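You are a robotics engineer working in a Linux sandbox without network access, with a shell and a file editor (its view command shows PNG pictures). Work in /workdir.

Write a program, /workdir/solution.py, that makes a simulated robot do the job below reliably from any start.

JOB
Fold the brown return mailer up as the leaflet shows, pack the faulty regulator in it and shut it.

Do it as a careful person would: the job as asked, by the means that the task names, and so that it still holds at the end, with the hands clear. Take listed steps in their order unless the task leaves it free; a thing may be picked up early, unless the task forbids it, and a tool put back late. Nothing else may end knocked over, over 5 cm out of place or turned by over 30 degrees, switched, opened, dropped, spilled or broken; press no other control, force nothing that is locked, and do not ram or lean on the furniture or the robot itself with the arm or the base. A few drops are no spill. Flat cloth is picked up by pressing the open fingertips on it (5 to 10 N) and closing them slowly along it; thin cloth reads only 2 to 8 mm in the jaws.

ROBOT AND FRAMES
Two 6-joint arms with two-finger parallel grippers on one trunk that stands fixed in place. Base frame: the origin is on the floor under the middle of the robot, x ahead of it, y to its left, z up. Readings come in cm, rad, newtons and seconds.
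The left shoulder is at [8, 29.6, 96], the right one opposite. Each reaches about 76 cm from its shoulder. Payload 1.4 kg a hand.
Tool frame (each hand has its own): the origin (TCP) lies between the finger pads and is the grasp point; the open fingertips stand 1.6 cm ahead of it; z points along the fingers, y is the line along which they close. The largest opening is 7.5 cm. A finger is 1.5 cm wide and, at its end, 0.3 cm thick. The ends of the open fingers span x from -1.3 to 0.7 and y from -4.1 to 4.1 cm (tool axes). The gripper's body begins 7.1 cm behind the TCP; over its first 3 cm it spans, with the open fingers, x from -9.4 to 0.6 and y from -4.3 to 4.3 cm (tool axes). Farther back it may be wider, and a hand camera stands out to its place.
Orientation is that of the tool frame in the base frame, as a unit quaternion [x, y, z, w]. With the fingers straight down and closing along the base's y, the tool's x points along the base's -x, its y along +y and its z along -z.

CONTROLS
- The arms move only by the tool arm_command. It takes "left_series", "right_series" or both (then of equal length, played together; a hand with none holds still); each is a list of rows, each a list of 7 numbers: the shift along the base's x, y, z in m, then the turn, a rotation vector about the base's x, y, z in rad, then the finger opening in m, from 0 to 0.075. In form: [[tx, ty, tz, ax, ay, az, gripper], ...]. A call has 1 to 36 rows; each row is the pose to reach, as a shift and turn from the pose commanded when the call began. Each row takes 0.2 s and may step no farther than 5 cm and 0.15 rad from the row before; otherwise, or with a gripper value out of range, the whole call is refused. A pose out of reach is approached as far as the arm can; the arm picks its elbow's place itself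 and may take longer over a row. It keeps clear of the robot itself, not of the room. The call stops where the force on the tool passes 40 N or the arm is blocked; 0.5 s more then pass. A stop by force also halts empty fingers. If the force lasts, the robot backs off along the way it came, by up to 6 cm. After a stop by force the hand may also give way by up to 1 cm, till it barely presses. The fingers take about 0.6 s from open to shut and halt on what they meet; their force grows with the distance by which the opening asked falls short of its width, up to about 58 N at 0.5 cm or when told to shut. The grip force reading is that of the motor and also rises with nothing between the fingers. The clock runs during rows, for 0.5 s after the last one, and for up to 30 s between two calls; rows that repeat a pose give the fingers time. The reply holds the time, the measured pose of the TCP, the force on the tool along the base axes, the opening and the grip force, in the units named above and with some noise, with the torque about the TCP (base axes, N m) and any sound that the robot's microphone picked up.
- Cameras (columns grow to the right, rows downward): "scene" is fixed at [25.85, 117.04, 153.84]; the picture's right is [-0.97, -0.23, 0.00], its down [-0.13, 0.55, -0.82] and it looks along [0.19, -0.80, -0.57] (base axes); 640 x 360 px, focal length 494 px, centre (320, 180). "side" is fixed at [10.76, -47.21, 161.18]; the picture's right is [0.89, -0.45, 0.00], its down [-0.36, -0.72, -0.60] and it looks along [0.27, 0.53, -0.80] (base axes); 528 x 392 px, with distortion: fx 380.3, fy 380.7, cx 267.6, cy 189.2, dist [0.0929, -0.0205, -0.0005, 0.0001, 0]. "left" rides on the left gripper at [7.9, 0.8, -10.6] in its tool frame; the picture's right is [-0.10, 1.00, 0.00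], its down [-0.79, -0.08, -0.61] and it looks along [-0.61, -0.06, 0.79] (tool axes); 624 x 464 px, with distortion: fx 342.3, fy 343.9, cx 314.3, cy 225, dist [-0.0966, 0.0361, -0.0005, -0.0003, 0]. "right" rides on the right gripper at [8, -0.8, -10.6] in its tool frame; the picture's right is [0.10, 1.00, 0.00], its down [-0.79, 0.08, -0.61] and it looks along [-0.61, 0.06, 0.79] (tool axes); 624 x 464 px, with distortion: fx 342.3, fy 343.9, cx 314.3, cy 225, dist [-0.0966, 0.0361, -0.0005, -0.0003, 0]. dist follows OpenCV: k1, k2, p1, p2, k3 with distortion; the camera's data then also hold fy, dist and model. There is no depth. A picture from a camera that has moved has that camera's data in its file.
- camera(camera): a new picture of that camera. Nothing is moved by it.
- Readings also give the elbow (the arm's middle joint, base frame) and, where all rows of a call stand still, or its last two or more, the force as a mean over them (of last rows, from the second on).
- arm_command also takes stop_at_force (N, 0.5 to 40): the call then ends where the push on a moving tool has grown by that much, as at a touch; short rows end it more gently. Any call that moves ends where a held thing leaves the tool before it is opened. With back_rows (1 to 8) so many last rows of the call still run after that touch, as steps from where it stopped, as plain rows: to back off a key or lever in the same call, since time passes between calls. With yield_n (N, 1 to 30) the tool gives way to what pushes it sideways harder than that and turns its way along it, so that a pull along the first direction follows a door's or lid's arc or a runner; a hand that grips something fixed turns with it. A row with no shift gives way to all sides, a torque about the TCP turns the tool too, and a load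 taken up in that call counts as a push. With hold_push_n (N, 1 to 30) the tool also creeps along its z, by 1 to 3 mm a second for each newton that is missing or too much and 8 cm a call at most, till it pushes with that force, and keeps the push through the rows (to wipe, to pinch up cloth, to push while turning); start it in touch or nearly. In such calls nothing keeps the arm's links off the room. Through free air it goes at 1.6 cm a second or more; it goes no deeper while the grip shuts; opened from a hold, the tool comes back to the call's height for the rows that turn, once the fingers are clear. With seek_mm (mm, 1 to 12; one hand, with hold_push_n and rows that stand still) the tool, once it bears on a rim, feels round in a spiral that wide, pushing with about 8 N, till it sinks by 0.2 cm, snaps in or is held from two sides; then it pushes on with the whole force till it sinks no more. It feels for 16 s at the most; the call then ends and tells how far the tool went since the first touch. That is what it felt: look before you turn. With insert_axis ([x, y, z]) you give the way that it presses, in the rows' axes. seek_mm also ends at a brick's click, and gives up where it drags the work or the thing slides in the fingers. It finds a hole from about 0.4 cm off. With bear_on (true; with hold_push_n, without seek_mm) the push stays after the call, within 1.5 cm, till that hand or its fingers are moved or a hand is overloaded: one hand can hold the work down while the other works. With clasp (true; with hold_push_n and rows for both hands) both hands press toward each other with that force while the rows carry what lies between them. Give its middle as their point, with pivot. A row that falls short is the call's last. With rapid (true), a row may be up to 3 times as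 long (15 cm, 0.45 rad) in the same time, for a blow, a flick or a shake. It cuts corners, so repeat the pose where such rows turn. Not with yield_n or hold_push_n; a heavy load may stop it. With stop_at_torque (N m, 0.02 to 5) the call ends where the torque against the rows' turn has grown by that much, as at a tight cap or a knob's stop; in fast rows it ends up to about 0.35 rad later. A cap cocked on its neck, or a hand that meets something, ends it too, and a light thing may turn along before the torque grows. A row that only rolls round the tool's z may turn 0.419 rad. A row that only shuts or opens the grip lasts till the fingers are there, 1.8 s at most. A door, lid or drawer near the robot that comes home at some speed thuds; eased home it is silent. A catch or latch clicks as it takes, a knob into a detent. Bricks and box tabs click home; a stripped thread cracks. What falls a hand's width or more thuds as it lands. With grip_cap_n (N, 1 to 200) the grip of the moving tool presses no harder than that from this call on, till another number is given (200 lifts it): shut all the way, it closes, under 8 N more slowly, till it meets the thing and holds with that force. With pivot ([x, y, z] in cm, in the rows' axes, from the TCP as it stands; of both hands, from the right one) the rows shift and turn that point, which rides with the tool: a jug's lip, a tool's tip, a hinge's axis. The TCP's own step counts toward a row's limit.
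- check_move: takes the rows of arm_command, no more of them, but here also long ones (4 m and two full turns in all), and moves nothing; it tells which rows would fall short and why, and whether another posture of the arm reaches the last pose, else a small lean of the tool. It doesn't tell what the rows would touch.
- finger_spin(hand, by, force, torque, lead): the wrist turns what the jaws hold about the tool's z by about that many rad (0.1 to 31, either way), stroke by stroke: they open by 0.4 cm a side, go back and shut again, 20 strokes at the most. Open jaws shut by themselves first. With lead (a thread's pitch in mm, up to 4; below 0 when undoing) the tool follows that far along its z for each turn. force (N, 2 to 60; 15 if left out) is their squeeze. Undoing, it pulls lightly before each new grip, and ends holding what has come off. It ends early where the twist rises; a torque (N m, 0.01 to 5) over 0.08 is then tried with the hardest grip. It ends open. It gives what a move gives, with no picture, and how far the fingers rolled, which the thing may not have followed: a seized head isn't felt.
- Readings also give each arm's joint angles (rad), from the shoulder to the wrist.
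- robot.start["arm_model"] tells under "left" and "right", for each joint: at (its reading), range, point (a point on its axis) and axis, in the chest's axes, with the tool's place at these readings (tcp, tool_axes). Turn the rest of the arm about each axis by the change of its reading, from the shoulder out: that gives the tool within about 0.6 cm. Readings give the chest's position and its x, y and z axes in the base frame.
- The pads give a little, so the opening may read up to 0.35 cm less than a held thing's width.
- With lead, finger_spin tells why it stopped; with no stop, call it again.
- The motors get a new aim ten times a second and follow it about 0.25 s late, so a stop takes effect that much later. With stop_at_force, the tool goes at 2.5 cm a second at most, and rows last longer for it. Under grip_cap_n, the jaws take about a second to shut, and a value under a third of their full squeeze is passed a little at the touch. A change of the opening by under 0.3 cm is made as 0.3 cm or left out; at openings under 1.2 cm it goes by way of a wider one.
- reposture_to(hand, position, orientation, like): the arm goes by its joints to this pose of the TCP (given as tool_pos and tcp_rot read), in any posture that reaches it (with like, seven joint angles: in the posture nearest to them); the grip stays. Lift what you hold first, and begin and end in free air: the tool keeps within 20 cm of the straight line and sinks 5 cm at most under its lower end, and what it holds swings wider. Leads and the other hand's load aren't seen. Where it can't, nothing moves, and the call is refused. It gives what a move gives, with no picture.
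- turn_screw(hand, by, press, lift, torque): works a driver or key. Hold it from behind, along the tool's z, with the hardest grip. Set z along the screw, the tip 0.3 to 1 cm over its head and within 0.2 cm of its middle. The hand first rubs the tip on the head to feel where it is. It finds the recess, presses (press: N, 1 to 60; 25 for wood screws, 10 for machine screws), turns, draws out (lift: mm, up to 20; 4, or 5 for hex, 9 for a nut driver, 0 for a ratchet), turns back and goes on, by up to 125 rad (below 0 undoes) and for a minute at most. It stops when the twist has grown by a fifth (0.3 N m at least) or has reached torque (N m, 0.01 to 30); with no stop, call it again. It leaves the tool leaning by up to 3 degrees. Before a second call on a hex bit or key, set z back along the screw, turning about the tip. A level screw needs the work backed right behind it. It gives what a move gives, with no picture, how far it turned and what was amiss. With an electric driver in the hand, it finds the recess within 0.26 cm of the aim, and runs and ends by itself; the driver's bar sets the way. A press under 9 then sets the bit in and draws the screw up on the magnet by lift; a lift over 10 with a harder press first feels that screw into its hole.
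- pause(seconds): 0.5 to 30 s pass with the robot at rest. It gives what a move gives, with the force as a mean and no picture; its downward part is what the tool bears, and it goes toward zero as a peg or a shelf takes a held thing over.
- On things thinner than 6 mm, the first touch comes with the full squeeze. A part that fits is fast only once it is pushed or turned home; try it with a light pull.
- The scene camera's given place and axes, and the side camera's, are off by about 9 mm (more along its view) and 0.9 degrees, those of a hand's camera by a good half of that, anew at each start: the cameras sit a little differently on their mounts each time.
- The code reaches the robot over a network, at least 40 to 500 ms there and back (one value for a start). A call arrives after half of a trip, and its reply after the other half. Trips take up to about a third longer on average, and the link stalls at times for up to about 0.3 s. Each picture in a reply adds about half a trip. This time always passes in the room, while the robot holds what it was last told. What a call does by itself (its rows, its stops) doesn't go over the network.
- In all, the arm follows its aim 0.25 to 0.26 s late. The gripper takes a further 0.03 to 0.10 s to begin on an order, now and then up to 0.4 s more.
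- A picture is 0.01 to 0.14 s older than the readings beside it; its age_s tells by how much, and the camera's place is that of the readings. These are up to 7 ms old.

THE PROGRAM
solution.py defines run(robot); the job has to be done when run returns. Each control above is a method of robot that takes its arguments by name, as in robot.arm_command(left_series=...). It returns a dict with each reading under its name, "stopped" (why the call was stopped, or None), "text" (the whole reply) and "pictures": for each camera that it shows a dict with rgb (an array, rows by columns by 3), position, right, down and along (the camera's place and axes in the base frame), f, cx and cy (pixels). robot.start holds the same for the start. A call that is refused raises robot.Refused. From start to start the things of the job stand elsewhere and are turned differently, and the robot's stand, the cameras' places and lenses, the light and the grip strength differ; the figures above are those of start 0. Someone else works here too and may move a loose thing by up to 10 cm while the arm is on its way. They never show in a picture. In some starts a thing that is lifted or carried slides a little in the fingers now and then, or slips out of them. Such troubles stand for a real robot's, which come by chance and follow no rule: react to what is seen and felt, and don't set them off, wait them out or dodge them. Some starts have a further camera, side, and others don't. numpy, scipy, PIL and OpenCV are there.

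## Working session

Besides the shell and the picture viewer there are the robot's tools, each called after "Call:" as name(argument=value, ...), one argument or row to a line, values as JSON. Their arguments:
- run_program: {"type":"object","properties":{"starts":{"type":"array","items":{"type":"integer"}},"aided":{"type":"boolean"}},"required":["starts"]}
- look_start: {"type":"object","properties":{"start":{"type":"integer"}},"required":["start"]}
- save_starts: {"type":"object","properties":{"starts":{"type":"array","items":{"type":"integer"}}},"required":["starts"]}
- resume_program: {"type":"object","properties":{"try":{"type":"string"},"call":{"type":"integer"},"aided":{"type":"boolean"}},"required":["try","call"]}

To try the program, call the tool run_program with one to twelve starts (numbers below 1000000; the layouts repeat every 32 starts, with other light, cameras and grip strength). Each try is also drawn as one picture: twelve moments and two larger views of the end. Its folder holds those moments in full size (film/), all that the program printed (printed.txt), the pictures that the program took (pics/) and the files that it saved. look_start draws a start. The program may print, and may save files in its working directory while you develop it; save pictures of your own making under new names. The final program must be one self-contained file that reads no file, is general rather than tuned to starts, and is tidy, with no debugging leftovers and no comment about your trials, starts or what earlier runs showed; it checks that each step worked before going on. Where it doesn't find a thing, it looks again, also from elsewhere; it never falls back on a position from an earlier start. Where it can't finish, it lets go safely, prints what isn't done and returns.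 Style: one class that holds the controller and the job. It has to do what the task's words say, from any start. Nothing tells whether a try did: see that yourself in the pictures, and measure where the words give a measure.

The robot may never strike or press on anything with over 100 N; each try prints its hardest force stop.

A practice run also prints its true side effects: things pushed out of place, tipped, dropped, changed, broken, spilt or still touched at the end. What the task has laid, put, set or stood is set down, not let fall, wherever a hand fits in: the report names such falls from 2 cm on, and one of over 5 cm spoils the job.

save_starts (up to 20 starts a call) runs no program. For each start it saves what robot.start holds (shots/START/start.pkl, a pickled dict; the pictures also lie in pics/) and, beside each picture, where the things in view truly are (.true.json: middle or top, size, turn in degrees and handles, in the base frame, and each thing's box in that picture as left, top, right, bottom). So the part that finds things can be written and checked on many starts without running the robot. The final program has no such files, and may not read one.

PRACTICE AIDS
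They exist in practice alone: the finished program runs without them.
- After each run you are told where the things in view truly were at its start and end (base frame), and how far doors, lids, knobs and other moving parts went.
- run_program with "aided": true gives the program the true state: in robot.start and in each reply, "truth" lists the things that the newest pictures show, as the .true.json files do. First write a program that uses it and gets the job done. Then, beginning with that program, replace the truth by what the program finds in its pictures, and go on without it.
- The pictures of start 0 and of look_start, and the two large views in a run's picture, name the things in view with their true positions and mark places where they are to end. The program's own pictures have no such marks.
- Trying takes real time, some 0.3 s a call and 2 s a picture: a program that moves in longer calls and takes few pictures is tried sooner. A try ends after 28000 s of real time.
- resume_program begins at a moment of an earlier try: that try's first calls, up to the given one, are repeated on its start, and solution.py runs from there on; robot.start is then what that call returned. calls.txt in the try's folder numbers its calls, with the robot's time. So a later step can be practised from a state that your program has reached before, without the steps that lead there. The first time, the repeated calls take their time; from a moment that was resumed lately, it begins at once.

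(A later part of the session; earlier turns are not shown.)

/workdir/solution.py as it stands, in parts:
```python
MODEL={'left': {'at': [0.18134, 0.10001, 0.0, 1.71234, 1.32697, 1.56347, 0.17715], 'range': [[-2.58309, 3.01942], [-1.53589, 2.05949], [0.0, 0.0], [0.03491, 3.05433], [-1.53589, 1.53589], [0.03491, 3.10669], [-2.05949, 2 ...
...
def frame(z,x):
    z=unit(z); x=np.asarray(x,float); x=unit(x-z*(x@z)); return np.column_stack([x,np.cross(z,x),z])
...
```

View /workdir/dev/m.png

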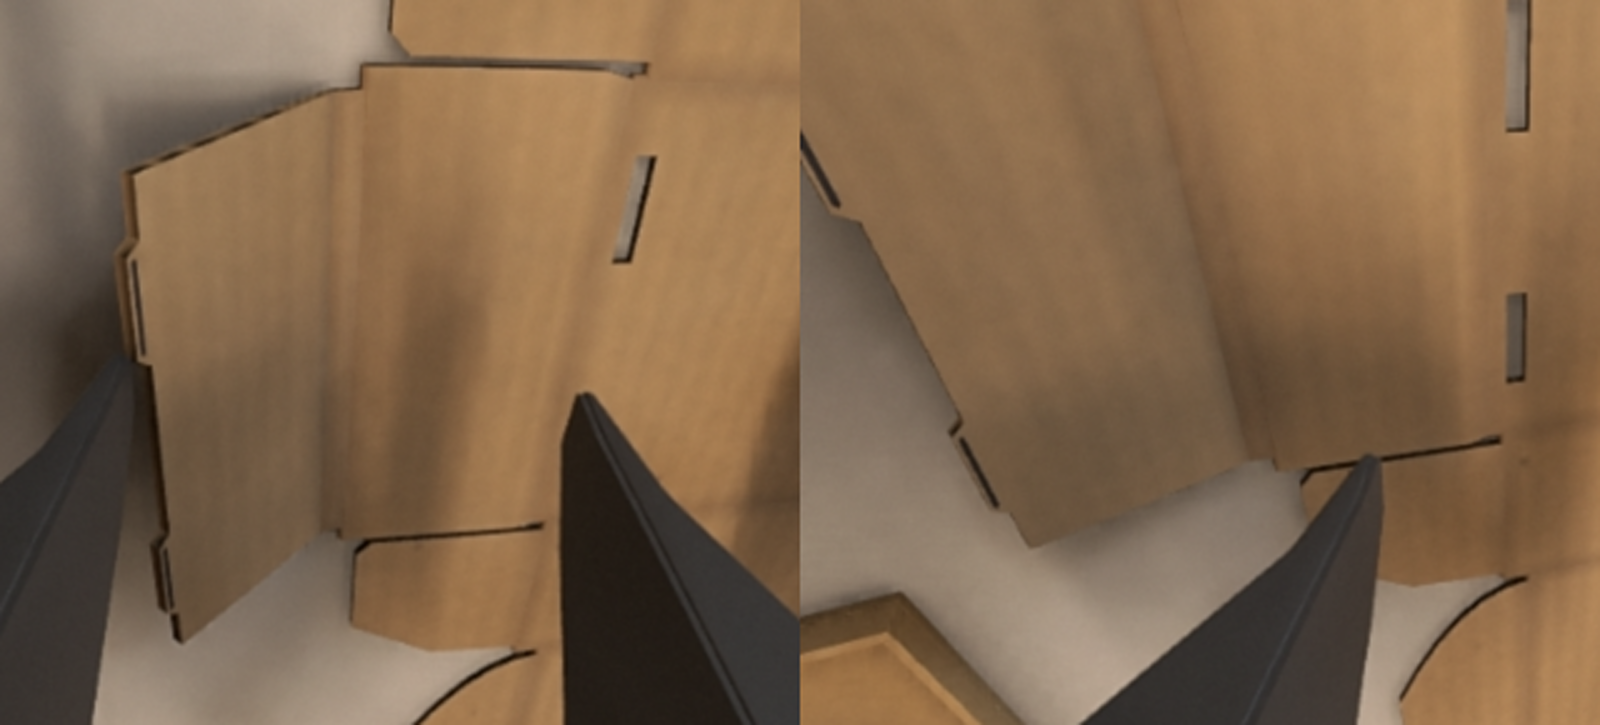

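```bash
cd /workdir; mkdir -p src; cat > src/geo.py <<'E'
import numpy as np
import cv2
from scipy.spatial.transform import Rotation

HANDS = ('left', 'right')
TABLE = 74.0
CARD = 0.27
UP = np.array([0., 0., 1.])
rad, deg = np.radians, np.degrees


def unit(v):
    v = np.asarray(v, float)
    return v / np.linalg.norm(v, axis=-1, keepdims=True)


def rotv(v):
    return cv2.Rodrigues(np.asarray(v, float))[0]


def logr(R):
    return Rotation.from_matrix(R).as_rotvec()


def rotz(degrees):
    return rotv([0, 0, rad(degrees)])


def wrap(degrees):
    return (degrees + 180) % 360 - 180


def down(heading=0, pitch=0, roll=0):
    """Fingers down, the hand's camera behind them; pitch tips them ahead, roll to the left."""
    return rotz(heading) @ rotv([rad(roll), 0, 0]) @ rotv([0, -rad(pitch), 0]) @ np.diag([-1., 1, -1])


def build_panels():
    """The blank's panels: name, parent, a point of the crease, the way from it, corners.

    A corner's third number is 1 where the side that begins there is a cut edge.
    """
    panels = [('floor', None, (0, 0), (1, 0), [(-9.33, -5.65, 0), (9.33, -5.65, 0), (9.33, 5.65, 0), (-9.33, 5.65, 0)]),
              ('front', 'floor', (0, -5.645), (0, -1),
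               [(-9, -5.645, 0), (-9, -10.95, 1), (-1.1, -10.95, 0), (1.1, -10.95, 1), (9, -10.95, 0), (9, -5.645, 0)]),
              ('back', 'floor', (0, 5.645), (0, 1), [(-9, 5.645, 0), (9, 5.645, 0), (9, 10.965, 0), (-9, 10.965, 0)]),
              ('lid', 'back', (0, 10.965), (0, 1), [(-8.2, 10.965, 0), (8.2, 10.965, 0), (8.2, 21.92, 0), (-8.2, 21.92, 0)]),
              ('tuck', 'lid', (0, 21.92), (0, 1),
               [(-7.9, 21.92, 0), (7.9, 21.92, 1), (7.9, 24.7, 1), (7.4, 26.1, 1), (6, 26.6, 1), (-6, 26.6, 1),
                (-7.4, 26.1, 1), (-7.9, 24.7, 1)])]
    for side, s in (('L', -1), ('R', 1)):
        half = [('outer', 'floor', 9.327, [(9.327, -5.7, 1), (14.63, -5.7, 0), (14.63, 5.7, 1), (9.327, 5.7, 0)]),
                ('top', 'outer' + side, 14.63, [(14.63, -5.35, 1), (15.305, -5.35, 0), (15.305, 5.35, 1), (14.63, 5.35, 0)]),
                ('inner', 'top' + side, 15.305, [(15.305, -5.35, 1), (20.5, -5.25, 1), (20.5, 5.25, 1), (15.305, 5.35, 0)]),
                ('wing', 'lid', 8.2, [(8.2, 11.1, 0), (8.5, 11.1, 1), (10, 12.1, 1), (11.5, 13.7, 1), (12.6, 15.6, 1),
                                      (12.6, 19.7, 1), (8.2, 21.33, 0)])]
        for wall, t in (('front', -1), ('back', 1)):
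            ear = [(9, 5.9, 1), (13.8, 5.9, 0), (14.1, 6.2, 1), (14.1, 9.3, 1), (11.7, 10.7, 1), (9, 10.7, 0)]
            half.append((wall + 'ear', wall, 9.0, [(x, t * y, c) for x, y, c in ear]))
        panels += [(name + side, parent, (s * at, 0), (s, 0), [(s * x, y, c) for x, y, c in corners])
                   for name, parent, at, corners in half]
    return panels


PANELS = build_panels()
PANEL = {p[0]: i for i, p in enumerate(PANELS)}
PARENT = [PANEL.get(p[1]) for p in PANELS]
PIVOT = np.array([(*p[2], 0) for p in PANELS], float)
AXIS = np.cross([(*p[3], 0) for p in PANELS], UP)
CORNERS = [np.array(p[4], float) for p in PANELS]


def sides_of(corners):
    """Start, end, outward normal and kind of each side of a convex polygon."""
    a = np.c_[corners[:, :2], np.zeros(len(corners))]
    b = np.roll(a, -1, 0)
    n = unit(np.cross(b - a, UP))
    return a, b, n * np.sign(((a - a.mean(0)) * n).sum(1))[:, None], corners[:, 2]


def build_slabs():
    """Each panel as the planes (normals, offsets) that bound it."""
    slabs = []
    for corners in CORNERS:
        a, _, n, _ = sides_of(corners)
        slabs.append((np.vstack([n, UP, -UP]), np.r_[(a * n).sum(1), CARD / 2, CARD / 2]))
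    return slabs


def build_rim(step=0.4):
    """Points along the cut edges: panel, place on the flat blank, outward normal."""
    rim = []
    for i, corners in enumerate(CORNERS):
        for a, b, n, cut in zip(*sides_of(corners)):
            count = int(np.linalg.norm(b - a) / step) * int(cut)
            for t in (np.arange(count) + .5) / max(count, 1):
                p = a + t * (b - a)
                if not (abs(p[0]) > 20.4 and 1.8 < abs(p[1]) < 4.1):
                    rim.append((i, p, n))
    return [np.array(column) for column in zip(*rim)]


def build_chain():
    """chain[i, j]: crease j carries panel i."""
    chain = np.eye(len(PANELS))
    for i in range(1, len(PANELS)):
        chain[i] += chain[PARENT[i]]
    return chain[:, 1:]


SLABS, CHAIN = build_slabs(), build_chain()
RIM_PANEL, RIM_POINT, RIM_NORMAL = build_rim()

# The estimate: the floor's place and turn, the creases, and for each arm its joints' offsets,
# their play in the present posture and the seat of its camera.
POSE, CREASES = slice(0, 6), slice(6, 22)
OFFSET = {'left': slice(22, 28), 'right': slice(40, 46)}
PLAY = {'left': slice(28, 34), 'right': slice(46, 52)}
MOUNT = {'left': slice(34, 40), 'right': slice(52, 58)}
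STATES = 58


def crease(name):
    return 5 + PANEL[name]


def panel_frames(x):
    """Turn and shift of every panel from the flat blank to the base frame."""
    Rs, ts = [rotv([x[3], x[4], 0]) @ rotv([0, 0, x[5]])], [x[:3]]
    for i in range(1, len(PANELS)):
        R, up = rotv(AXIS[i] * x[5 + i]), PARENT[i]
        Rs.append(Rs[up] @ R)
        ts.append(Rs[up] @ (PIVOT[i] - R @ PIVOT[i]) + ts[up])
    return np.array(Rs), np.array(ts)


def carry(frames, panel, points, shift=True):
    return np.einsum('nij,nj->ni', frames[0][panel], points) + (frames[1][panel] if shift else 0)


def cast(frames, origin, rays):
    """For each ray and panel, the multiple of the ray at which it enters that panel."""
    hits = np.full((len(rays), len(PANELS)), np.inf)
    for i, (normals, offsets) in enumerate(SLABS):
        normals = normals @ frames[0][i].T
        along = rays @ normals.T
        at = (offsets - normals @ (origin - frames[1][i])) / np.where(np.abs(along) < 1e-9, 1e-9, along)
        enter = np.where(along < 0, at, 0).max(1)
        hit = enter < np.where(along < 0, np.inf, at).min(1)
        hits[hit, i] = enter[hit]
    return hits


def project(pic, view, points):
    R, t = view
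    local = (points - t) @ R
    z = np.maximum(local[..., 2], 1e-2)
    x, y = local[..., 0] / z, local[..., 1] / z
    if 'dist' in pic:
        k1, k2, p1, p2 = pic['dist'][:4]
        r2 = np.minimum(x * x + y * y, 2)
        f = 1 + k1 * r2 + k2 * r2 * r2
        xy = np.clip(x * y, -2, 2)
        x, y = x * f + 2 * p1 * xy + p2 * r2, y * f + 2 * p2 * xy + p1 * r2
    return np.stack([pic['f'] * x + pic['cx'], pic.get('fy', pic['f']) * y + pic['cy']], -1)


def rays_of(pic, view, pixels):
    K = np.array([[pic['f'], 0, pic['cx']], [0, pic.get('fy', pic['f']), pic['cy']], [0, 0, 1]])
    flat = cv2.undistortPoints(np.asarray(pixels, float).reshape(-1, 1, 2), K, np.asarray(pic.get('dist', np.zeros(5)), float))
    return np.c_[flat[:, 0], np.ones(len(flat))] @ view[0].T


def given_view(pic):
    return Rotation.from_matrix(np.array([pic['right'], pic['down'], pic['along']]).T).as_matrix(), np.array(pic['position'], float)

E
cat > src/arm.py <<'E'
STIFFNESS = np.array([250, 350, 250, 20, 22, 18.])
JOINTS = [0, 1, 3, 4, 5, 6]
TIP = np.array([0.3, 0, 1.6])


class Arm:
    def start_arms(self, robot):
        self.robot, self.reply = robot, robot.start
        chest = np.array(self.reply['chest position'])
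        self.arm = {}
        for hand, model in (self.reply.get('arm_model') or MODEL).items():  # DEV
            self.arm[hand] = dict(at=np.array(model['at'])[JOINTS], range=np.array(model['range'])[JOINTS],
                                  point=np.array(model['point'])[JOINTS] + chest, axis=unit(np.array(model['axis'])[JOINTS]),
                                  tcp=np.array(model['tcp']) + chest,
                                  turn=Rotation.from_matrix(np.array(model['tool_axes']).T).as_matrix())
        self.aim = {hand: self.read(hand) for hand in HANDS}
        self.opening = {hand: self.reply[hand + '_width'] for hand in HANDS}

    # ---- kinematics

    def read(self, hand):
        return np.array(self.reply[hand + '_tool_pos']), Rotation.from_quat(self.reply[hand + '_tcp_rot']).as_matrix()

    def joints(self, hand):
        return np.array(self.reply[hand + '_joint angles'])[JOINTS]

    def force(self, hand):
        return np.array(self.reply[hand + '_contact_force'])

    def forward(self, hand, q):
        """Place and turn of the tool, with the axis and a point of each joint."""
        arm, R, t, axes, points = self.arm[hand], np.eye(3), np.zeros(3), [], []
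        for axis, point, angle in zip(arm['axis'], arm['point'], q - arm['at']):
            axes.append(R @ axis)
            points.append(R @ point + t)
            turn = rotv(axis * angle)
            t, R = t + R @ (point - turn @ point), R @ turn
        return R @ arm['tcp'] + t, R @ arm['turn'], np.array(axes), np.array(points)

    def inverse(self, hand, p, R, q=None):
        """Joint angles for a pose, and how far they stay from their ends (negative: out of reach)."""
        low, high = self.arm[hand]['range'].T
        q = self.arm[hand]['at'].copy() if q is None else q.copy()
        weight = np.array([1, 1, 1, 20, 20, 20.])
        for _ in range(40):
            at, turn, axes, points = self.forward(hand, q)
            error = np.r_[p - at, logr(R @ turn.T)] * weight
            if error @ error < 1e-6:
                break
            J = np.vstack([np.cross(axes, at - points).T, axes.T]) * weight[:, None]
            change = np.linalg.solve(J.T @ J + 0.5 * np.eye(6), J.T @ error)
            q = np.clip(q + change * min(1, 0.5 / np.abs(change).max()), low - 0.6, high + 0.6)
        return q, min((q - low).min(), (high - q).min()) - np.linalg.norm(error)

    def misreading(self, hand, x):
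        return x[OFFSET[hand]] + x[PLAY[hand]]

    def tool(self, hand, x=None):
        """Where the tool truly is, by the estimate."""
        q, (p, R) = self.joints(hand), self.read(hand)
        before, after = self.forward(hand, q), self.forward(hand, q + self.misreading(hand, self.x if x is None else x))
        return p + after[0] - before[0], after[1] @ before[1].T @ R

    def aim_for(self, hand, p, R, point=TIP, push=None):
        """The pose to command so that this point of the tool is truly at p and pushes with that force."""
        p = np.asarray(p, float)
        q, _ = self.inverse(hand, p - R @ point, R, self.joints(hand))
        at, turn, axes, points = self.forward(hand, q)
        change = -self.x[OFFSET[hand]] - 0.7 * self.x[PLAY[hand]]
        if push is not None:
            change = change + np.cross(axes, p - points) @ push / 100 / STIFFNESS
        after = self.forward(hand, q + change)
        return p - R @ point + after[0] - at, after[1] @ turn.T @ R

    # ---- motion

    def rows(self, hand, way, step, turn):
        (p0, R0), g0, rows = self.aim[hand], self.opening[hand], []
        for p1, R1, g1 in way:
            p1, R1, g1 = p0 if p1 is None else p1, R0 if R1 is None else R1, g0 if g1 is None else g1
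            swing = logr(R1 @ R0.T)
            count = int(max(1, np.ceil(np.linalg.norm(p1 - p0) / step), np.ceil(np.linalg.norm(swing) / turn)))
            rows += [(p0 + (p1 - p0) * s, rotv(swing * s) @ R0, g0 + (g1 - g0) * s) for s in np.arange(1, count + 1) / count]
            p0, R0, g0 = p1, R1, g1
        return rows

    def go(self, ways, step=3.0, turn=0.13, **options):
        """Lead each hand through its list of (place, turn, opening); False if the move was stopped."""
        series = {hand: self.rows(hand, way, step, turn) for hand, way in ways.items()}
        count = max(map(len, series.values()))
        series = {hand: [rows[int(np.ceil((i + 1) * len(rows) / count)) - 1] for i in range(count)] for hand, rows in series.items()}
        for first in range(0, count, 36):
            call = {}
            for hand, rows in series.items():
                p0, R0 = self.aim[hand]
                call[hand + '_series'] = [[*((p - p0) / 100).tolist(), *logr(R @ R0.T).tolist(), float(np.clip(g, 0, 7.5)) / 100]
                                          for p, R, g in rows[first:first + 36]]
            self.reply = self.robot.arm_command(**call, **options)
            for hand, rows in series.items():
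                p, R, self.opening[hand] = rows[first:first + 36][-1]
                short = self.reply['stopped'] or hand + ' hand out of reach' in self.reply['text']
                self.aim[hand] = self.read(hand) if short else (p, R)
            self.note('move')  # DEV
            if self.reply['stopped']:
                return False
        return True

E
cat > src/see.py <<'E'
PLAY_SIZE = rad(np.array([.15, .15, .15, .4, .5, .5]))
FINGER_CORNER = np.array([[0.7, -3.87, 1.4], [0.7, 3.87, 1.4]])


def colour_maps(rgb):
    """How brown and how bright each pixel is, and where the dark grippers are."""
    smooth = cv2.GaussianBlur(rgb.astype(np.float32), (0, 0), 0.7) + 6
    brown, bright = np.log(smooth[..., 0] / smooth[..., 2]), np.log(smooth.mean(2))
    level = np.percentile(bright, 85)
    grey = np.median(brown[(bright > level - 0.3) & (brown < np.percentile(brown[bright > level - 0.3], 20) + 0.1)])
    dark = ((bright < level - 0.72) & (brown < grey + 0.22)) | (bright < level - 1.45)
    dark = cv2.morphologyEx(dark.astype(np.uint8), cv2.MORPH_OPEN, np.ones((7, 7), np.uint8))
    return brown - grey, bright - level, cv2.dilate(dark, np.ones((5, 5), np.uint8)).astype(np.float32)


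def find_fingertip(rgb, pixel, reach=36, zoom=4):
    """The topmost point of the dark finger near this pixel, if the ground behind it is bright."""
    u, v = np.round(pixel).astype(int)
    patch = rgb[v - reach:v + reach + 10, u - reach:u + reach, 0].astype(np.float32)
    patch = cv2.resize(patch, None, fx=zoom, fy=zoom, interpolation=cv2.INTER_CUBIC)
    ground, finger = np.median(patch[:reach * zoom // 2]), np.percentile(patch[-10 * zoom:], 15)
    if ground < finger * 1.6 + 15:
        return None
    mask = (patch < (ground + finger) / 2).astype(np.uint8)
    mask = cv2.morphologyEx(mask, cv2.MORPH_OPEN, cv2.getStructuringElement(cv2.MORPH_ELLIPSE, (15, 15)))
    count, labels, stats, _ = cv2.connectedComponentsWithStats(mask)
    if count < 2:
        return None
    ys, xs = np.nonzero(labels == 1 + stats[1:, 4].argmax())
    if ys.min() < 2:
        return None
    return np.array([xs[ys < ys.min() + 3 * zoom].mean() + .5, ys.min()]) / zoom - .5 + (u - reach, v - reach)


class See:
    def start_estimate(self):
        self.x = np.zeros(STATES)
        spread = np.full(STATES, rad(0.1))
        self.x[2], spread[:3] = TABLE + CARD / 2, 0.05
        for hand in HANDS:
            spread[OFFSET[hand]], spread[PLAY[hand]] = rad(np.array([.6, .6, .8, 2, 2, 2])), PLAY_SIZE
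            spread[MOUNT[hand]] = [.3, .3, .3, .008, .008, .008]
        self.P = np.diag(spread ** 2)
        self.seen_from = {hand: self.joints(hand) for hand in HANDS}

    def expect(self, index, value, spread):
        """Forget what was known of these states and take a new guess."""
        index = np.atleast_1d(np.arange(STATES)[index])
        self.P[index, :] = self.P[:, index] = 0
        self.P[index, index] = np.square(spread)
        if value is not None:
            self.x[index] = value

    def view(self, hand, pic, x):
        """Turn and place of a hand's camera, and its shift and turn for each state."""
        (R, t), (p0, R0), (p1, R1) = given_view(pic), self.read(hand), self.tool(hand, x)
        mount = x[MOUNT[hand]]
        t = p1 + R1 @ (R0.T @ (t - p0) + mount[:3])
        _, _, axes, points = self.forward(hand, self.joints(hand) + self.misreading(hand, x))
        J = np.zeros((6, STATES))
        J[:, OFFSET[hand]] = J[:, PLAY[hand]] = np.vstack([np.cross(axes, t - points).T, axes.T])
        J[:, MOUNT[hand]] = np.kron(np.eye(2), R1)
        return (R1 @ rotv(mount[3:]) @ R0.T @ R, t), J

    def edge_model(self, pic, view, frames):
        """The edges that should show: panel, point on the blank, way across in the picture, and what lies either side."""
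        count = len(RIM_PANEL)
        panel, face = np.tile(RIM_PANEL, 2), np.repeat([1., -1.], count)
        local, outward = np.tile(RIM_POINT, (2, 1)) + face[:, None] * UP * CARD / 2, np.tile(RIM_NORMAL, (2, 1))
        point, out = carry(frames, panel, local), carry(frames, panel, outward, False)
        normal = frames[0][panel, :, 2] * face[:, None]
        sight = unit(view[1] - point)
        face_shows, cut_shows = (normal * sight).sum(1), (out * sight).sum(1)
        pixel = project(pic, view, point)
        height, width = pic['rgb'].shape[:2]
        depth = (point - view[1]) @ view[0][:, 2]
        cut_width = cut_shows * CARD * pic['f'] / np.maximum(depth, 1)
        keep = ((face_shows > 0.08) & ((cut_width < 0.7) | (cut_width > 1.5))) | ((face_shows <= 0.08) & (cut_width > 0.7))
        keep &= (depth > 3) & (np.abs(pixel - (width / 2, height / 2)) < (width / 2 - 4, height / 2 - 4)).all(1)
        panel, local, point, out, normal, pixel, face_shows, cut_width = (
            a[keep] for a in (panel, local, point, out, normal, pixel, face_shows, cut_width))
        along = project(pic, view, point + 0.02 * np.cross(normal, out)) - pixel
        across = unit(along[:, ::-1] * (1, -1) + 1e-12)
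        inward = np.where(face_shows[:, None] > 0.08, out, normal)
        across *= np.sign(((pixel - project(pic, view, point - 0.02 * inward)) * across).sum(1))[:, None]
        hits = cast(frames, view[1], point - view[1])
        hits[np.arange(len(panel)), panel] = np.inf
        seen = hits.min(1, initial=np.inf) > 0.995
        rim = (face_shows > 0.08) & (cut_width > 1.5)
        on_card = np.zeros(len(panel), bool)
        if len(panel):
            for reach in (1.5, 4):
                on_card |= np.isfinite(cast(frames, view[1], rays_of(pic, view, pixel + reach * across)).min(1))
        # kind 0: face | table, 1: face | cut, 2: cut | table, 3: cut | card, 4: face | card
        kind = np.where(rim, 1, np.where(face_shows > 0.08, 4 * on_card, 2 + on_card))
        return panel[seen], local[seen], pixel[seen], across[seen], kind[seen]

    def edge_rows(self, pic, view, J_view, frames, x, panel, local, across):
        """The edges' pixels, and how far each state moves them across."""
        point = carry(frames, panel, local)
        pixel = project(pic, view, point)
        slope = np.stack([((project(pic, view, point + e * 1e-3) - pixel) * across).sum(1) for e in np.eye(3)], 1) * 1e3
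        J = -np.c_[slope, np.cross(point - view[1], slope)] @ J_view
        J[:, POSE] = np.c_[slope, np.cross(point - x[:3], slope)]
        every = np.arange(1, len(PANELS))
        axes, pivots = carry(frames, every, AXIS[1:], False), carry(frames, every, PIVOT[1:])
        J[:, CREASES] = CHAIN[panel] * (np.cross(axes, point[:, None] - pivots) * slope[:, None]).sum(2)
        return pixel, J

    def edge_strength(self, maps, pixel, across, kind, offsets):
        """How much the picture looks like each edge at these offsets across it (0 to 1), and where it is hidden."""
        def sample(image, shift):
            at = (pixel[:, None] + (offsets + shift)[None, :, None] * across[:, None]).astype(np.float32)
            return cv2.remap(image, at[..., 0], at[..., 1], cv2.INTER_LINEAR, borderMode=cv2.BORDER_REPLICATE)
        brown, bright, hidden = maps
        fades = sample(brown, -1.5) - sample(brown, 1.5)
        lightens = sample(bright, 1.2) - sample(bright, -1.2)
        bare = np.clip((0.4 - sample(brown, 3.5)) / 0.15, 0, 1)
        card = np.clip((sample(brown, -3) - 0.15) / 0.15, 0, 1)
        strength = np.choose(kind[:, None], [fades / 0.25 * bare * card, -lightens / 0.4 * card,
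                                             (lightens / 0.5 + np.maximum(fades, 0) / 0.6) * bare,
                                             lightens / 0.4, np.abs(lightens) / 0.2])
        hidden = np.maximum(sample(hidden, -2), sample(hidden, 2)) > 0.1
        return np.where(hidden, 0, np.tanh(np.maximum(strength, 0))), hidden

    def fit(self, hand, pic, maps, x, rounds=(24, 16, 10, 6, 4, 3, 3)):
        """Pull the estimate, beginning at x, onto the picture's edges."""
        x, prior = x.copy(), np.linalg.inv(self.P)
        information = prior
        for widest in rounds:
            (view, J_view), frames = self.view(hand, pic, x), panel_frames(x)
            panel, local, pixel, across, kind = self.edge_model(pic, view, frames)
            if len(panel) < 5:
                return x, information, 0
            _, J = self.edge_rows(pic, view, J_view, frames, x, panel, local, across)
            reach = np.clip(3 * np.sqrt(((J @ self.P) * J).sum(1)), 3, widest)
            offsets = np.arange(-widest - .5, widest + .6, 0.5)
            strength, _ = self.edge_strength(maps, pixel, across, kind, offsets)
            a, b, c = strength[:, :-2], strength[:, 1:-1], strength[:, 2:]
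            peak = np.where((b >= a) & (b > c) & (b > 0.2) & (np.abs(offsets[1:-1]) <= reach[:, None]), b, 0)
            where = offsets[1:-1] + 0.25 * np.clip((a - c) / np.minimum(a - 2 * b + c, -1e-6), -1, 1)
            change = np.zeros(STATES)
            for share in (0.6, 0.4, 0.3, 0.25):
                width = np.maximum(reach * share, 0.9)
                miss = where - (J @ change)[:, None]
                vote = peak ** 2 * np.exp(-0.5 * (miss / width[:, None]) ** 2)
                total = vote.sum(1) + 1e-9
                weight = total / (total + 0.15) / (1.6 * width) ** 2
                information = prior + J.T @ (J * weight[:, None])
                change = np.linalg.solve(information, J.T @ (weight * (vote * where).sum(1) / total) - prior @ (x - self.x))
            x += change
        return x, information, (total / (total + 0.15)).sum()

    def seat_camera(self, hand, pic):
        """Refine the camera's seat by where the open fingertips show."""
        def pixels(x):
            p, R = self.tool(hand, x)
            return project(pic, self.view(hand, pic, x)[0], p + FINGER_CORNER @ R.T)
        expected = pixels(self.x)
        found = [find_fingertip(pic['rgb'], pixel) for pixel in expected]
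        if any(tip is None for tip in found):
            return False
        H = np.zeros((4, STATES))
        for i in range(STATES)[MOUNT[hand]]:
            H[:, i] = (pixels(self.x + 1e-4 * np.eye(STATES)[i]) - expected).ravel() / 1e-4
        miss, S = (np.array(found) - expected).ravel(), H @ self.P @ H.T + 1.5 ** 2 * np.eye(4)
        if miss @ np.linalg.solve(S, miss) > 20:
            return False
        gain = np.linalg.solve(S, H @ self.P).T
        self.x, self.P = self.x + gain @ miss, self.P - gain @ H @ self.P
        return True

    def moved_on(self, hand):
        """The joints' play is only partly what it was at the last look."""
        q = self.joints(hand)
        kept = np.ones(STATES)
        kept[PLAY[hand]] = 0.85 * np.exp(-np.linalg.norm(q - self.seen_from[hand]) / 0.8)
        self.seen_from[hand] = q
        self.x, self.P = self.x * kept, self.P * np.outer(kept, kept)
        self.P[PLAY[hand], PLAY[hand]] += np.diag((1 - kept[PLAY[hand]] ** 2) * PLAY_SIZE ** 2)

E
cat > src/dev.py <<'E'
import pickle
np.set_printoptions(precision=2, suppress=True, linewidth=170)
TRUE={'front wall':'front','back wall':'back','lid':'lid','tuck flap':'tuck'}
for _w,_s in (('left','L'),('right','R')):
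    TRUE.update({_w+' outer wall':'outer'+_s,_w+' wall top':'top'+_s,_w+' inner wall':'inner'+_s,_w+' lid wing':'wing'+_s,_w+' front ear':'frontear'+_s,_w+' back ear':'backear'+_s})
def true_state(truth):
    ang={TRUE[t['name'][20:]]:t['now'] for t in truth or [] if 'now' in t and t['name'][20:] in TRUE}
    m=[t for t in truth or [] if t['name']=='brown return mailer']; pose=None
    if m:
        pose=np.r_[m[0]['centre'],m[0]['yaw'],m[0]['tilt']]
        if m[0]['tilt']==0:
            ys=[]
            for t in truth:
                k=TRUE.get(t['name'][20:])
                if k in('outerL','outerR','front','back') or (k in('topL','topR','innerL','innerR','lid','tuck')):
                    a=AXIS[PANEL[k]]; ys.append(wrap(deg(np.arctan2(t['axis'][1],t['axis'][0])-np.arctan2(a[1],a[0]))-pose[3]))
            if ys: pose[3]+=np.clip(np.median(ys),-.5,.5)
    return pose,ang
class Dev:
    n=0; truth=None; use_truth=False
    def start_dev(self):
        self.log=[]
        if 'RESUME' in globals():
            self.__dict__.update(pickle.loads(RESUME))
    def note(self,kind,**kw):
        self.n+=1; r=self.reply
        extra=[l for l in r['text'].split('\n') if not l.startswith(('left_','right_','clock','chest')) and 'joints allow' not in l] if kind=='move' else []
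        if extra or (kind=='move' and r['stopped']): print('  #%d'%self.n,r['stopped'],extra)
        st={k:v for k,v in self.__dict__.items() if k not in('log','robot','reply','arm')}
        self.log.append(dict(kind=kind,n=self.n,state=pickle.dumps(st),r={k:v for k,v in r.items() if k not in('pictures','arm_model')},**kw))
    def restate(self):
        self.log[-1]['state']=pickle.dumps({k:v for k,v in self.__dict__.items() if k not in('log','robot','reply','arm')})
    def save(self): pickle.dump(self.log,open('log.pkl','wb'))
    def pic(self,cam,tag=''):
        r=self.robot.camera(camera=cam); self.truth=r.get('truth')
        if 'left_tool_pos' in r: self.reply=r
        self.note('pic',tag=tag,cam=cam,pic=r['pictures'][cam],truth=self.truth)
        return r['pictures'][cam]
    def take_truth(self):
        pose,ang=true_state(self.truth)
        if pose is not None:
            self.expect([0,1,2,5],[pose[0],pose[1],max(pose[2],74.135),rad(pose[3])],[.04,.04,.04,rad(.25)])
            self.expect([3,4],0,rad(.1+pose[4]))
        for k,v in ang.items(): self.expect(crease(k),rad(v),rad(.2))
    def T(self,cam,tag='',fit=True,tips=False):
        "picture, truth into the estimate, calibrate"
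        pic=self.pic(cam,tag); self.take_truth(); s=''
        if cam in HANDS and fit:
            self.moved_on(cam)
            if tips: s+='tips %s '%self.seat_camera(cam,pic)
            p0=self.tool(cam)[0]
            self.x,I,n=self.fit(cam,pic,colour_maps(pic['rgb']),self.x,(40,30,24,16,10,6,4,3,3)); self.P=np.linalg.inv(I)
            s+='n %d moved %s'%(n,self.tool(cam)[0]-p0)
        self.restate(); pose,ang=true_state(self.truth)
        print('#%d'%self.n,tag,cam,pose,{k:v for k,v in ang.items() if abs(v)>.9},s)
        return ang
    def B(self,x,y,z=0): return np.r_[self.x[:2],TABLE]+rotv([0,0,self.x[5]])@[x,y,z]
    def Bv(self,*v): return rotv([0,0,self.x[5]])@np.array(v,float)
    def inB(self,p): return rotv([0,0,-self.x[5]])@(p-np.r_[self.x[:2],TABLE])
    def D(self,heading=0,pitch=0,roll=0): return down(deg(self.x[5])+heading,pitch,roll)
    def W(self,h,p,R,g=None,pt=TIP,F=None):
        return (*self.aim_for(h,self.B(*p),R,np.array(pt,float),None if F is None else self.Bv(*F)),g)
    def mv(self,h,*way,**kw): return self.go({h:list(way)},**kw)
    def show(self,h,tag='',pt=TIP):
        p,R=self.tool(h); print('#%d'%self.n,tag,h,'tip',self.inB(p+R@np.array(pt,float)),'F',rotv([0,0,-self.x[5]])@self.force(h),'w',self.reply[h+'_width'])
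class X(Arm,See,Dev):
    def __init__(self,robot):
        self.start_arms(robot); self.start_estimate(); self.start_dev()
E
cat > dev/b.py <<'E'
"""b.py exp.py [RUN CALL]: build solution.py from src + experiment, optionally with the state of an earlier try"""
import sys,pickle,glob
d=pickle.load(open('/workdir/shots/0/start.pkl','rb'))
src='MODEL=%r\n'%d['arm_model']
if len(sys.argv)>2:
    r=sorted(glob.glob('/workdir/runs/%s*'%sys.argv[2]))[-1]
    e=[e for e in pickle.load(open(r+'/log.pkl','rb')) if e['n']==int(sys.argv[3])][0]
    src+='RESUME=%r\n'%e['state']; print(r,e['kind'],e['r']['clock'])
src+=''.join(open('/workdir/src/'+f).read()+'\n' for f in ['geo.py','arm.py','see.py','dev.py'])+open('/workdir/dev/'+sys.argv[1]).read()
compile(src,'s','exec'); open('/workdir/solution.py','w').write(src)
E
cat > dev/f1.py <<'E'
def calib(c):
    c.T('scene')
    for h,views in (('left',[((40,18,90),0,0,0),((42,26,84),30,20,0),((40,12,84),-50,20,10),((44,20,82),-10,10,-25)]),('right',[((42,0,88),40,20,0),((38,4,84),0,10,20),((42,6,84),80,25,0)])):
        for i,(p,a,b,r) in enumerate(views):
            c.mv(h,(np.array(p,float),down(a,b,r),7.5)); c.T(h,tips=i<2)
        c.mv(h,(np.array([34,36 if h=='left' else -20,92.]),down(0,10),7.5))
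        print(h,deg(c.x[OFFSET[h]]),c.x[MOUNT[h]])
def run(robot):
    c=X(robot)
    try:
        calib(c)
        R=c.D(-20,10,-15)
        c.mv('left',c.W('left',(-3,2,3),R,0),c.W('left',(-3,2,.27),R,0,F=(0,0,-26)),step=1.5); c.show('left')
        for tilt,pitch,N in [(8,15,10),(8,15,13),(4,15,13),(8,5,13)]:
            R=c.D(0,pitch,tilt); pt=(0.5,-3.75,1.6)
            c.mv('right',c.W('right',(-3,-12.3,7),R,7.5,pt),c.W('right',(-3,-12.3,1.5),R,7.5,pt)); c.T('right')
            c.mv('right',c.W('right',(-3,-12.3,0),R,7.5,pt,(0,0,-2)),c.W('right',(-3,-10.95,0),R,7.5,pt,(0,N,-1)),step=.5); c.show('right','',pt)
            a0=0
            for a1 in (12,24,40,60):
                way=[]
                for a in np.arange(a0+4,a1+.1,4):
                    t=rad(a); n=N*np.interp(a,[0,20,45,60],[1,1,.6,.45])
                    way.append(c.W('right',(-3,-5.645-5.3*np.cos(t),5.3*np.sin(t)-a/60),R,7.5,pt,(0,n,np.interp(a,[0,12,25],[1,2.5,0]))))
                c.mv('right',*way); a0=a1; an=c.T('right',fit=False); c.show('right',a1,pt)
                if an.get('front',0)<2: break
            else: break
    finally: c.save()
E
python3 dev/b.py f1.py
```

```text
(no output)
```

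Call:
run_program(
  starts=[21],
  aided=true,
)

```text
start 21: the program ran to its end; ended at 61 s after 44 calls; force stops 0; side effects: rp mailer is still touched; picture: runs/012_start21/film.png
truly, at the start (base frame, cm): brown return mailer middle [44.0, 16.5, 74.1], turned -2.0 degrees; faulty regulator middle [47.3, -27.8, 76.0], turned 5.0 degrees; brown return mailer inside top [44.0, 16.9, 74.3], turned -2.0 degrees; brown return mailer left front ear middle [32.3, 8.6, 74.1], turned to -0.0 degrees (shut 90.0, open 0.0); brown return mailer front wall middle [43.8, 8.2, 74.1], turned to 0.0 degrees (shut 90.0, open 0.0); brown return mailer left lid wing middle [34.3, 33.3, 74.1], turned to 0.0 degrees (shut 90.0, open 0.0); regulator tray middle [46.9, -27.8, 74.7], turned 5.0 degrees; brown return mailer left outer wall middle [32.0, 16.8, 74.1], turned to -0.0 degrees (shut 90.0, open 0.0); brown return mailer left wall top middle [29.0, 16.9, 74.1], turned to 0.0 degrees (shut 90.0, open 0.0); brown return mailer tuck flap middle [44.6, 40.7, 74.1], turned to -0.0 degrees (shut 90.0, open 0.0); brown return mailer left inner wall middle [26.1, 17.0, 74.1], turned to 0.0 degrees (shut 90.0, open 0.0); brown return mailer left back ear middle [32.8, 25.0, 74.1], turned to 0.0 degrees (shut 90.0, open 0.0); brown return mailer right front ear middle [55.2, 8.0, 74.1], turned to -0.0 degrees (shut 90.0, open 0.0); brown return mailer lid middle [44.4, 32.9, 74.1], turned to -0.0 degrees (shut 90.0, open 0.0); brown return mailer back wall middle [44.2, 24.8, 74.1], turned to -0.0 degrees (shut 90.0, open 0.0); brown return mailer right outer wall middle [56.0, 16.2, 74.1], turned to -0.0 degrees (shut 90.0, open 0.0)
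truly, at the end (base frame, cm): brown return mailer middle [44.0, 16.5, 74.1], turned -1.0 degrees; faulty regulator middle [47.3, -27.8, 76.0], turned 5.0 degrees; brown return mailer inside top [44.0, 16.9, 74.3], turned -1.0 degrees; brown return mailer front wall middle [43.8, 8.2, 74.2], turned to -0.0 degrees (shut 90.0, open 0.0); brown return mailer back wall middle [44.2, 24.8, 74.1], turned to 0.0 degrees (shut 90.0, open 0.0); brown return mailer left outer wall middle [32.0, 16.8, 74.2], turned to 0.0 degrees (shut 90.0, open 0.0); brown return mailer left back ear middle [32.7, 25.0, 74.2], turned to 0.0 degrees (shut 90.0, open 0.0); brown return mailer left front ear middle [32.3, 8.6, 74.2], turned to 0.0 degrees (shut 90.0, open 0.0); brown return mailer left wall top middle [29.0, 16.9, 74.2], turned to -0.0 degrees (shut 90.0, open 0.0); brown return mailer lid middle [44.4, 32.9, 74.2], turned to -0.0 degrees (shut 90.0, open 0.0); brown return mailer right front ear middle [55.2, 8.0, 74.2], turned to 0.0 degrees (shut 90.0, open 0.0); brown return mailer right outer wall middle [56.0, 16.2, 74.2], turned to 0.0 degrees (shut 90.0, open 0.0); brown return mailer left lid wing middle [34.3, 33.3, 74.2], turned to 0.0 degrees (shut 90.0, open 0.0); brown return mailer left inner wall middle [26.1, 17.0, 74.2], turned to -0.0 degrees (shut 90.0, open 0.0); brown return mailer right back ear middle [55.7, 24.4, 74.2], turned to 0.0 degrees (shut 90.0, open 0.0); brown return mailer right wall top middle [59.0, 16.1, 74.2], turned to -0.0 degrees (shut 90.0, open 0.0)
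truly, parts that move: brown return mailer left front ear turns from 90 (shut) to 0 (open) degrees: -0 at the start, -0 to -0 on the way, 0 at the end; brown return mailer front wall turns from 90 (shut) to 0 (open) degrees: 0 at the start, 0 to 11 on the way, -0 at the end; brown return mailer left lid wing turns from 90 (shut) to 0 (open) degrees: 0 at the start, 0 to 0 on the way, 0 at the end; brown return mailer left outer wall turns from 90 (shut) to 0 (open) degrees: -0 at the start, -0 to -0 on the way, 0 at the end; brown return mailer left wall top turns from 90 (shut) to 0 (open) degrees: 0 at the start, 0 to 0 on the way, -0 at the end; brown return mailer tuck flap turns from 90 (shut) to 0 (open) degrees: -0 at the start, -0 to -0 on the way, -0 at the end; brown return mailer left inner wall turns from 90 (shut) to 0 (open) degrees: 0 at the start, 0 to 0 on the way, -0 at the end; brown return mailer left back ear turns from 90 (shut) to 0 (open) degrees: 0 at the start, 0 to 0 on the way, 0 at the end
#1  scene [44.   16.5  74.1  -1.72  0.  ] {} 
#3  left [44.   16.5  74.1  -1.72  0.  ] {} tips True n 156 moved [-0.18  0.32 -0.08]
#5  left [44.   16.5  74.1  -1.72  0.  ] {} tips True n 126 moved [-0.08 -0.12 -0.18]
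#7  left [44.   16.5  74.1  -1.72  0.  ] {} n 146 moved [ 0.24  0.44 -0.33]
#9  left [44.   16.5  74.1  -1.72  0.  ] {} n 95 moved [ 0.07 -0.17  0.35]
left [-0.23  1.17 -1.22  1.62  0.04 -2.49] [ 0.01  0.13  0.36 -0.    0.    0.  ]
#12  right [44.   16.5  74.1  -1.72  0.  ] {} tips True n 308 moved [ 0.06 -0.23 -0.04]
#14  right [44.   16.5  74.1  -1.72  0.  ] {} tips True n 217 moved [ 0.03 -0.04 -0.04]
#16  right [44.   16.5  74.1  -1.72  0.  ] {} n 320 moved [ 0.05 -0.1  -0.09]
right [-0.57 -0.33  0.81 -0.55 -1.3  -2.37] [ 0.46 -0.17 -0.05 -0.   -0.   -0.  ]
#18  left tip [-3.59  2.81 -0.06] F [ 0.74  2.02 24.  ] w 0.0
#20  right [44.  16.5 74.1 -1.5  0. ] {} n 92 moved [-0.21  0.07  0.02]
#21  right tip [ -3.07 -10.44   0.33] F [-2.05 -9.46  2.1 ] w 7.5
#23  right [44.  16.5 74.1 -1.5  0. ] {'front': 6.0} 
#23 12 right tip [ -3.   -10.39   1.04] F [ 0.58 -6.69 -4.3 ] w 7.5
#25  right [44.  16.5 74.1 -1.5  0. ] {'front': 11.0} 
#25 24 right tip [ -2.99 -10.32   1.52] F [ 4.47 -2.58 -4.  ] w 7.5
#27  right [44.  16.5 74.1 -1.5  0. ] {} 
#27 40 right tip [-2.95 -8.36  3.01] F [-5.44 -9.95 -0.9 ] w 7.46
#29  right [44.  16.5 74.1 -1.5  0. ] {} n 93 moved [-0.08  0.03  0.01]
#30  right tip [ -3.01 -10.35   0.4 ] F [ -4.8  -15.43   0.4 ] w 7.5
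#32  right [44.  16.5 74.1 -1.5  0. ] {'front': 6.2} 
#32 12 right tip [ -2.97 -10.27   1.08] F [ -1.73 -10.45  -4.3 ] w 7.5
#34  right [44.  16.5 74.1 -1.5  0. ] {} 
#34 24 right tip [-2.87 -8.33  2.16] F [-2.44 -6.27 -0.6 ] w 7.46
#36  right [44.  16.5 74.1 -1.5  0. ] {} n 90 moved [-0.11  0.08 -0.02]
#37  right tip [ -3.13 -10.27   0.31] F [ -7.62 -18.6    1.8 ] w 7.5
  #38 None ['right hand out of reach, approached as far as the arm can: row 1 (row 1: the arm would meet the other arm; short by 0.6 cm and 0.0 rad)']
#39  right [44.  16.5 74.1 -1.5  0. ] {} 
#39 12 right tip [ -3.11 -10.26   0.35] F [ -4.52 -14.72   0.6 ] w 7.5
#41  right [44.  16.5 74.1 -1.5  0. ] {} n 76 moved [-0.   -0.08  0.01]
#42  right tip [-2.71 -7.1   0.52] F [ -9.74 -25.26   8.  ] w 7.4
#44  right [44.  16.5 74.1 -1.5  0. ] {} 
#44 12 right tip [-2.84 -6.91  0.92] F [ -7.73 -22.01  -3.4 ] w 7.37
```

```bash
cd /workdir; python3 - <<'E'
import pickle,numpy as np,cv2
L={e['n']:e for e in pickle.load(open('runs/012_start21/log.pkl','rb')) if e['kind']=='pic'}
ims=[cv2.resize(L[n]['pic']['rgb'][120:300,150:330],None,fx=2.2,fy=2.2,interpolation=cv2.INTER_CUBIC) for n in (20,23,25,27,32,34,39,44)]
cv2.imwrite('dev/m.png',np.vstack([np.hstack(ims[:4]),np.hstack(ims[4:])])[...,::-1])
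print([k for k in L[20]['r']])
E
```

```text
['stopped', 'text', 'clock', 'left_tool_pos', 'left_tcp_rot', 'left_contact_force', 'left_moment', 'left_width', 'left_grip_force', 'left_joint angles', 'left_elbow', 'right_tool_pos', 'right_tcp_rot', 'right_contact_force', 'right_moment', 'right_width', 'right_grip_force', 'right_joint angles', 'right_elbow', "right joints allow a turn about the tool's z of", 'chest position', 'chest axes', 'truth']
```

View /workdir/dev/m.png

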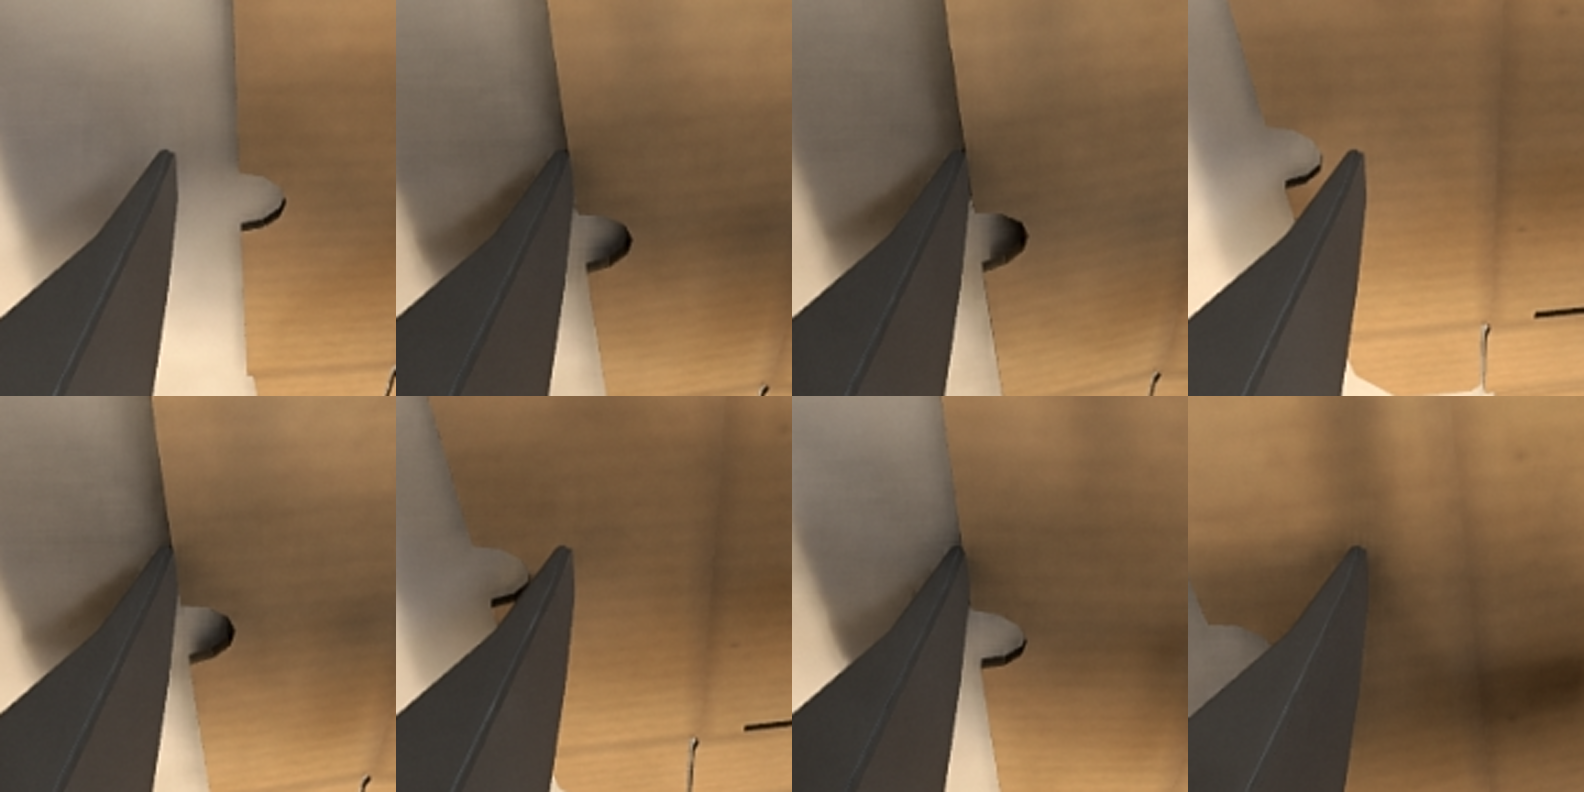

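```bash
cd /workdir
cat > dev/f2.py <<'E'
def calib(c):
    c.T('scene')
    for h,views in (('left',[((40,18,90),0,0,0),((42,26,84),-30,20,0),((40,16,84),-50,20,10)]),('right',[((42,0,88),40,20,0),((44,-2,84),0,20,10),((42,6,84),70,30,0)])):
        for i,(p,a,b,r) in enumerate(views):
            c.mv(h,(np.array(p,float),down(a,b,r),7.5)); c.T(h,tips=i<2)
        c.mv(h,(np.array([34,36 if h=='left' else -20,92.]),down(0,10),7.5))
def run(robot):
    c=X(robot)
    try:
        calib(c)
        R=c.D(160,32,0)
        c.mv('right',c.W('right',(4,-3,3),R,0),c.W('right',(4,-3,.27),R,0,F=(0,0,-26)),step=1.5); c.show('right')
        for tilt,pitch,N in [(8,10,7),(8,10,10),(4,10,10)]:
            R=c.D(90,pitch,-tilt); P=lambda g:(0.5,g/2,1.6); pt=P(7.5)
            c.mv('left',c.W('left',(-15.3,-7.9,7),R,7.5,pt),c.W('left',(-15.3,-7.9,1.5),R,7.5,pt)); c.T('left')
            c.mv('left',c.W('left',(-15.3,-7.9,0),R,7.5,pt,(0,0,-2)),c.W('left',(-14.1,-7.9,0),R,7.5,pt,(N,0,-1)),step=.5); c.show('left','',pt)
            a0=0
            for a1 in (12,28,52):
                way=[]
                for a in np.arange(a0+4,a1+.1,4):
                    t=rad(a); n=np.interp(a,[0,16,40,60],[N,N,3,2])
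                    way.append(c.W('left',(-9-5.1*np.cos(t),-7.9,5.1*np.sin(t)-a/80),R,7.5,pt,(n,0,0)))
                c.mv('left',*way); a0=a1; an=c.T('left',fit=False); c.show('left',a1,pt)
                if an.get('frontearL',0)<2: break
            else: break
        for a in (60,75,90,105,120):
            x=-9-3.2/np.tan(rad(a))-.135
            c.mv('left',c.W('left',(x,-7.9,3.3),R,7.5,pt,(1.5,0,0)),step=.7); c.T('left',a,fit=False); c.show('left',a,pt)
            c.mv('left',c.W('left',(x-2.2,-7.9,3.3),R,7.5,pt),step=1); c.T('left','free')
    finally: c.save()
E
python3 dev/b.py f2.py
```

```text
(no output)
```

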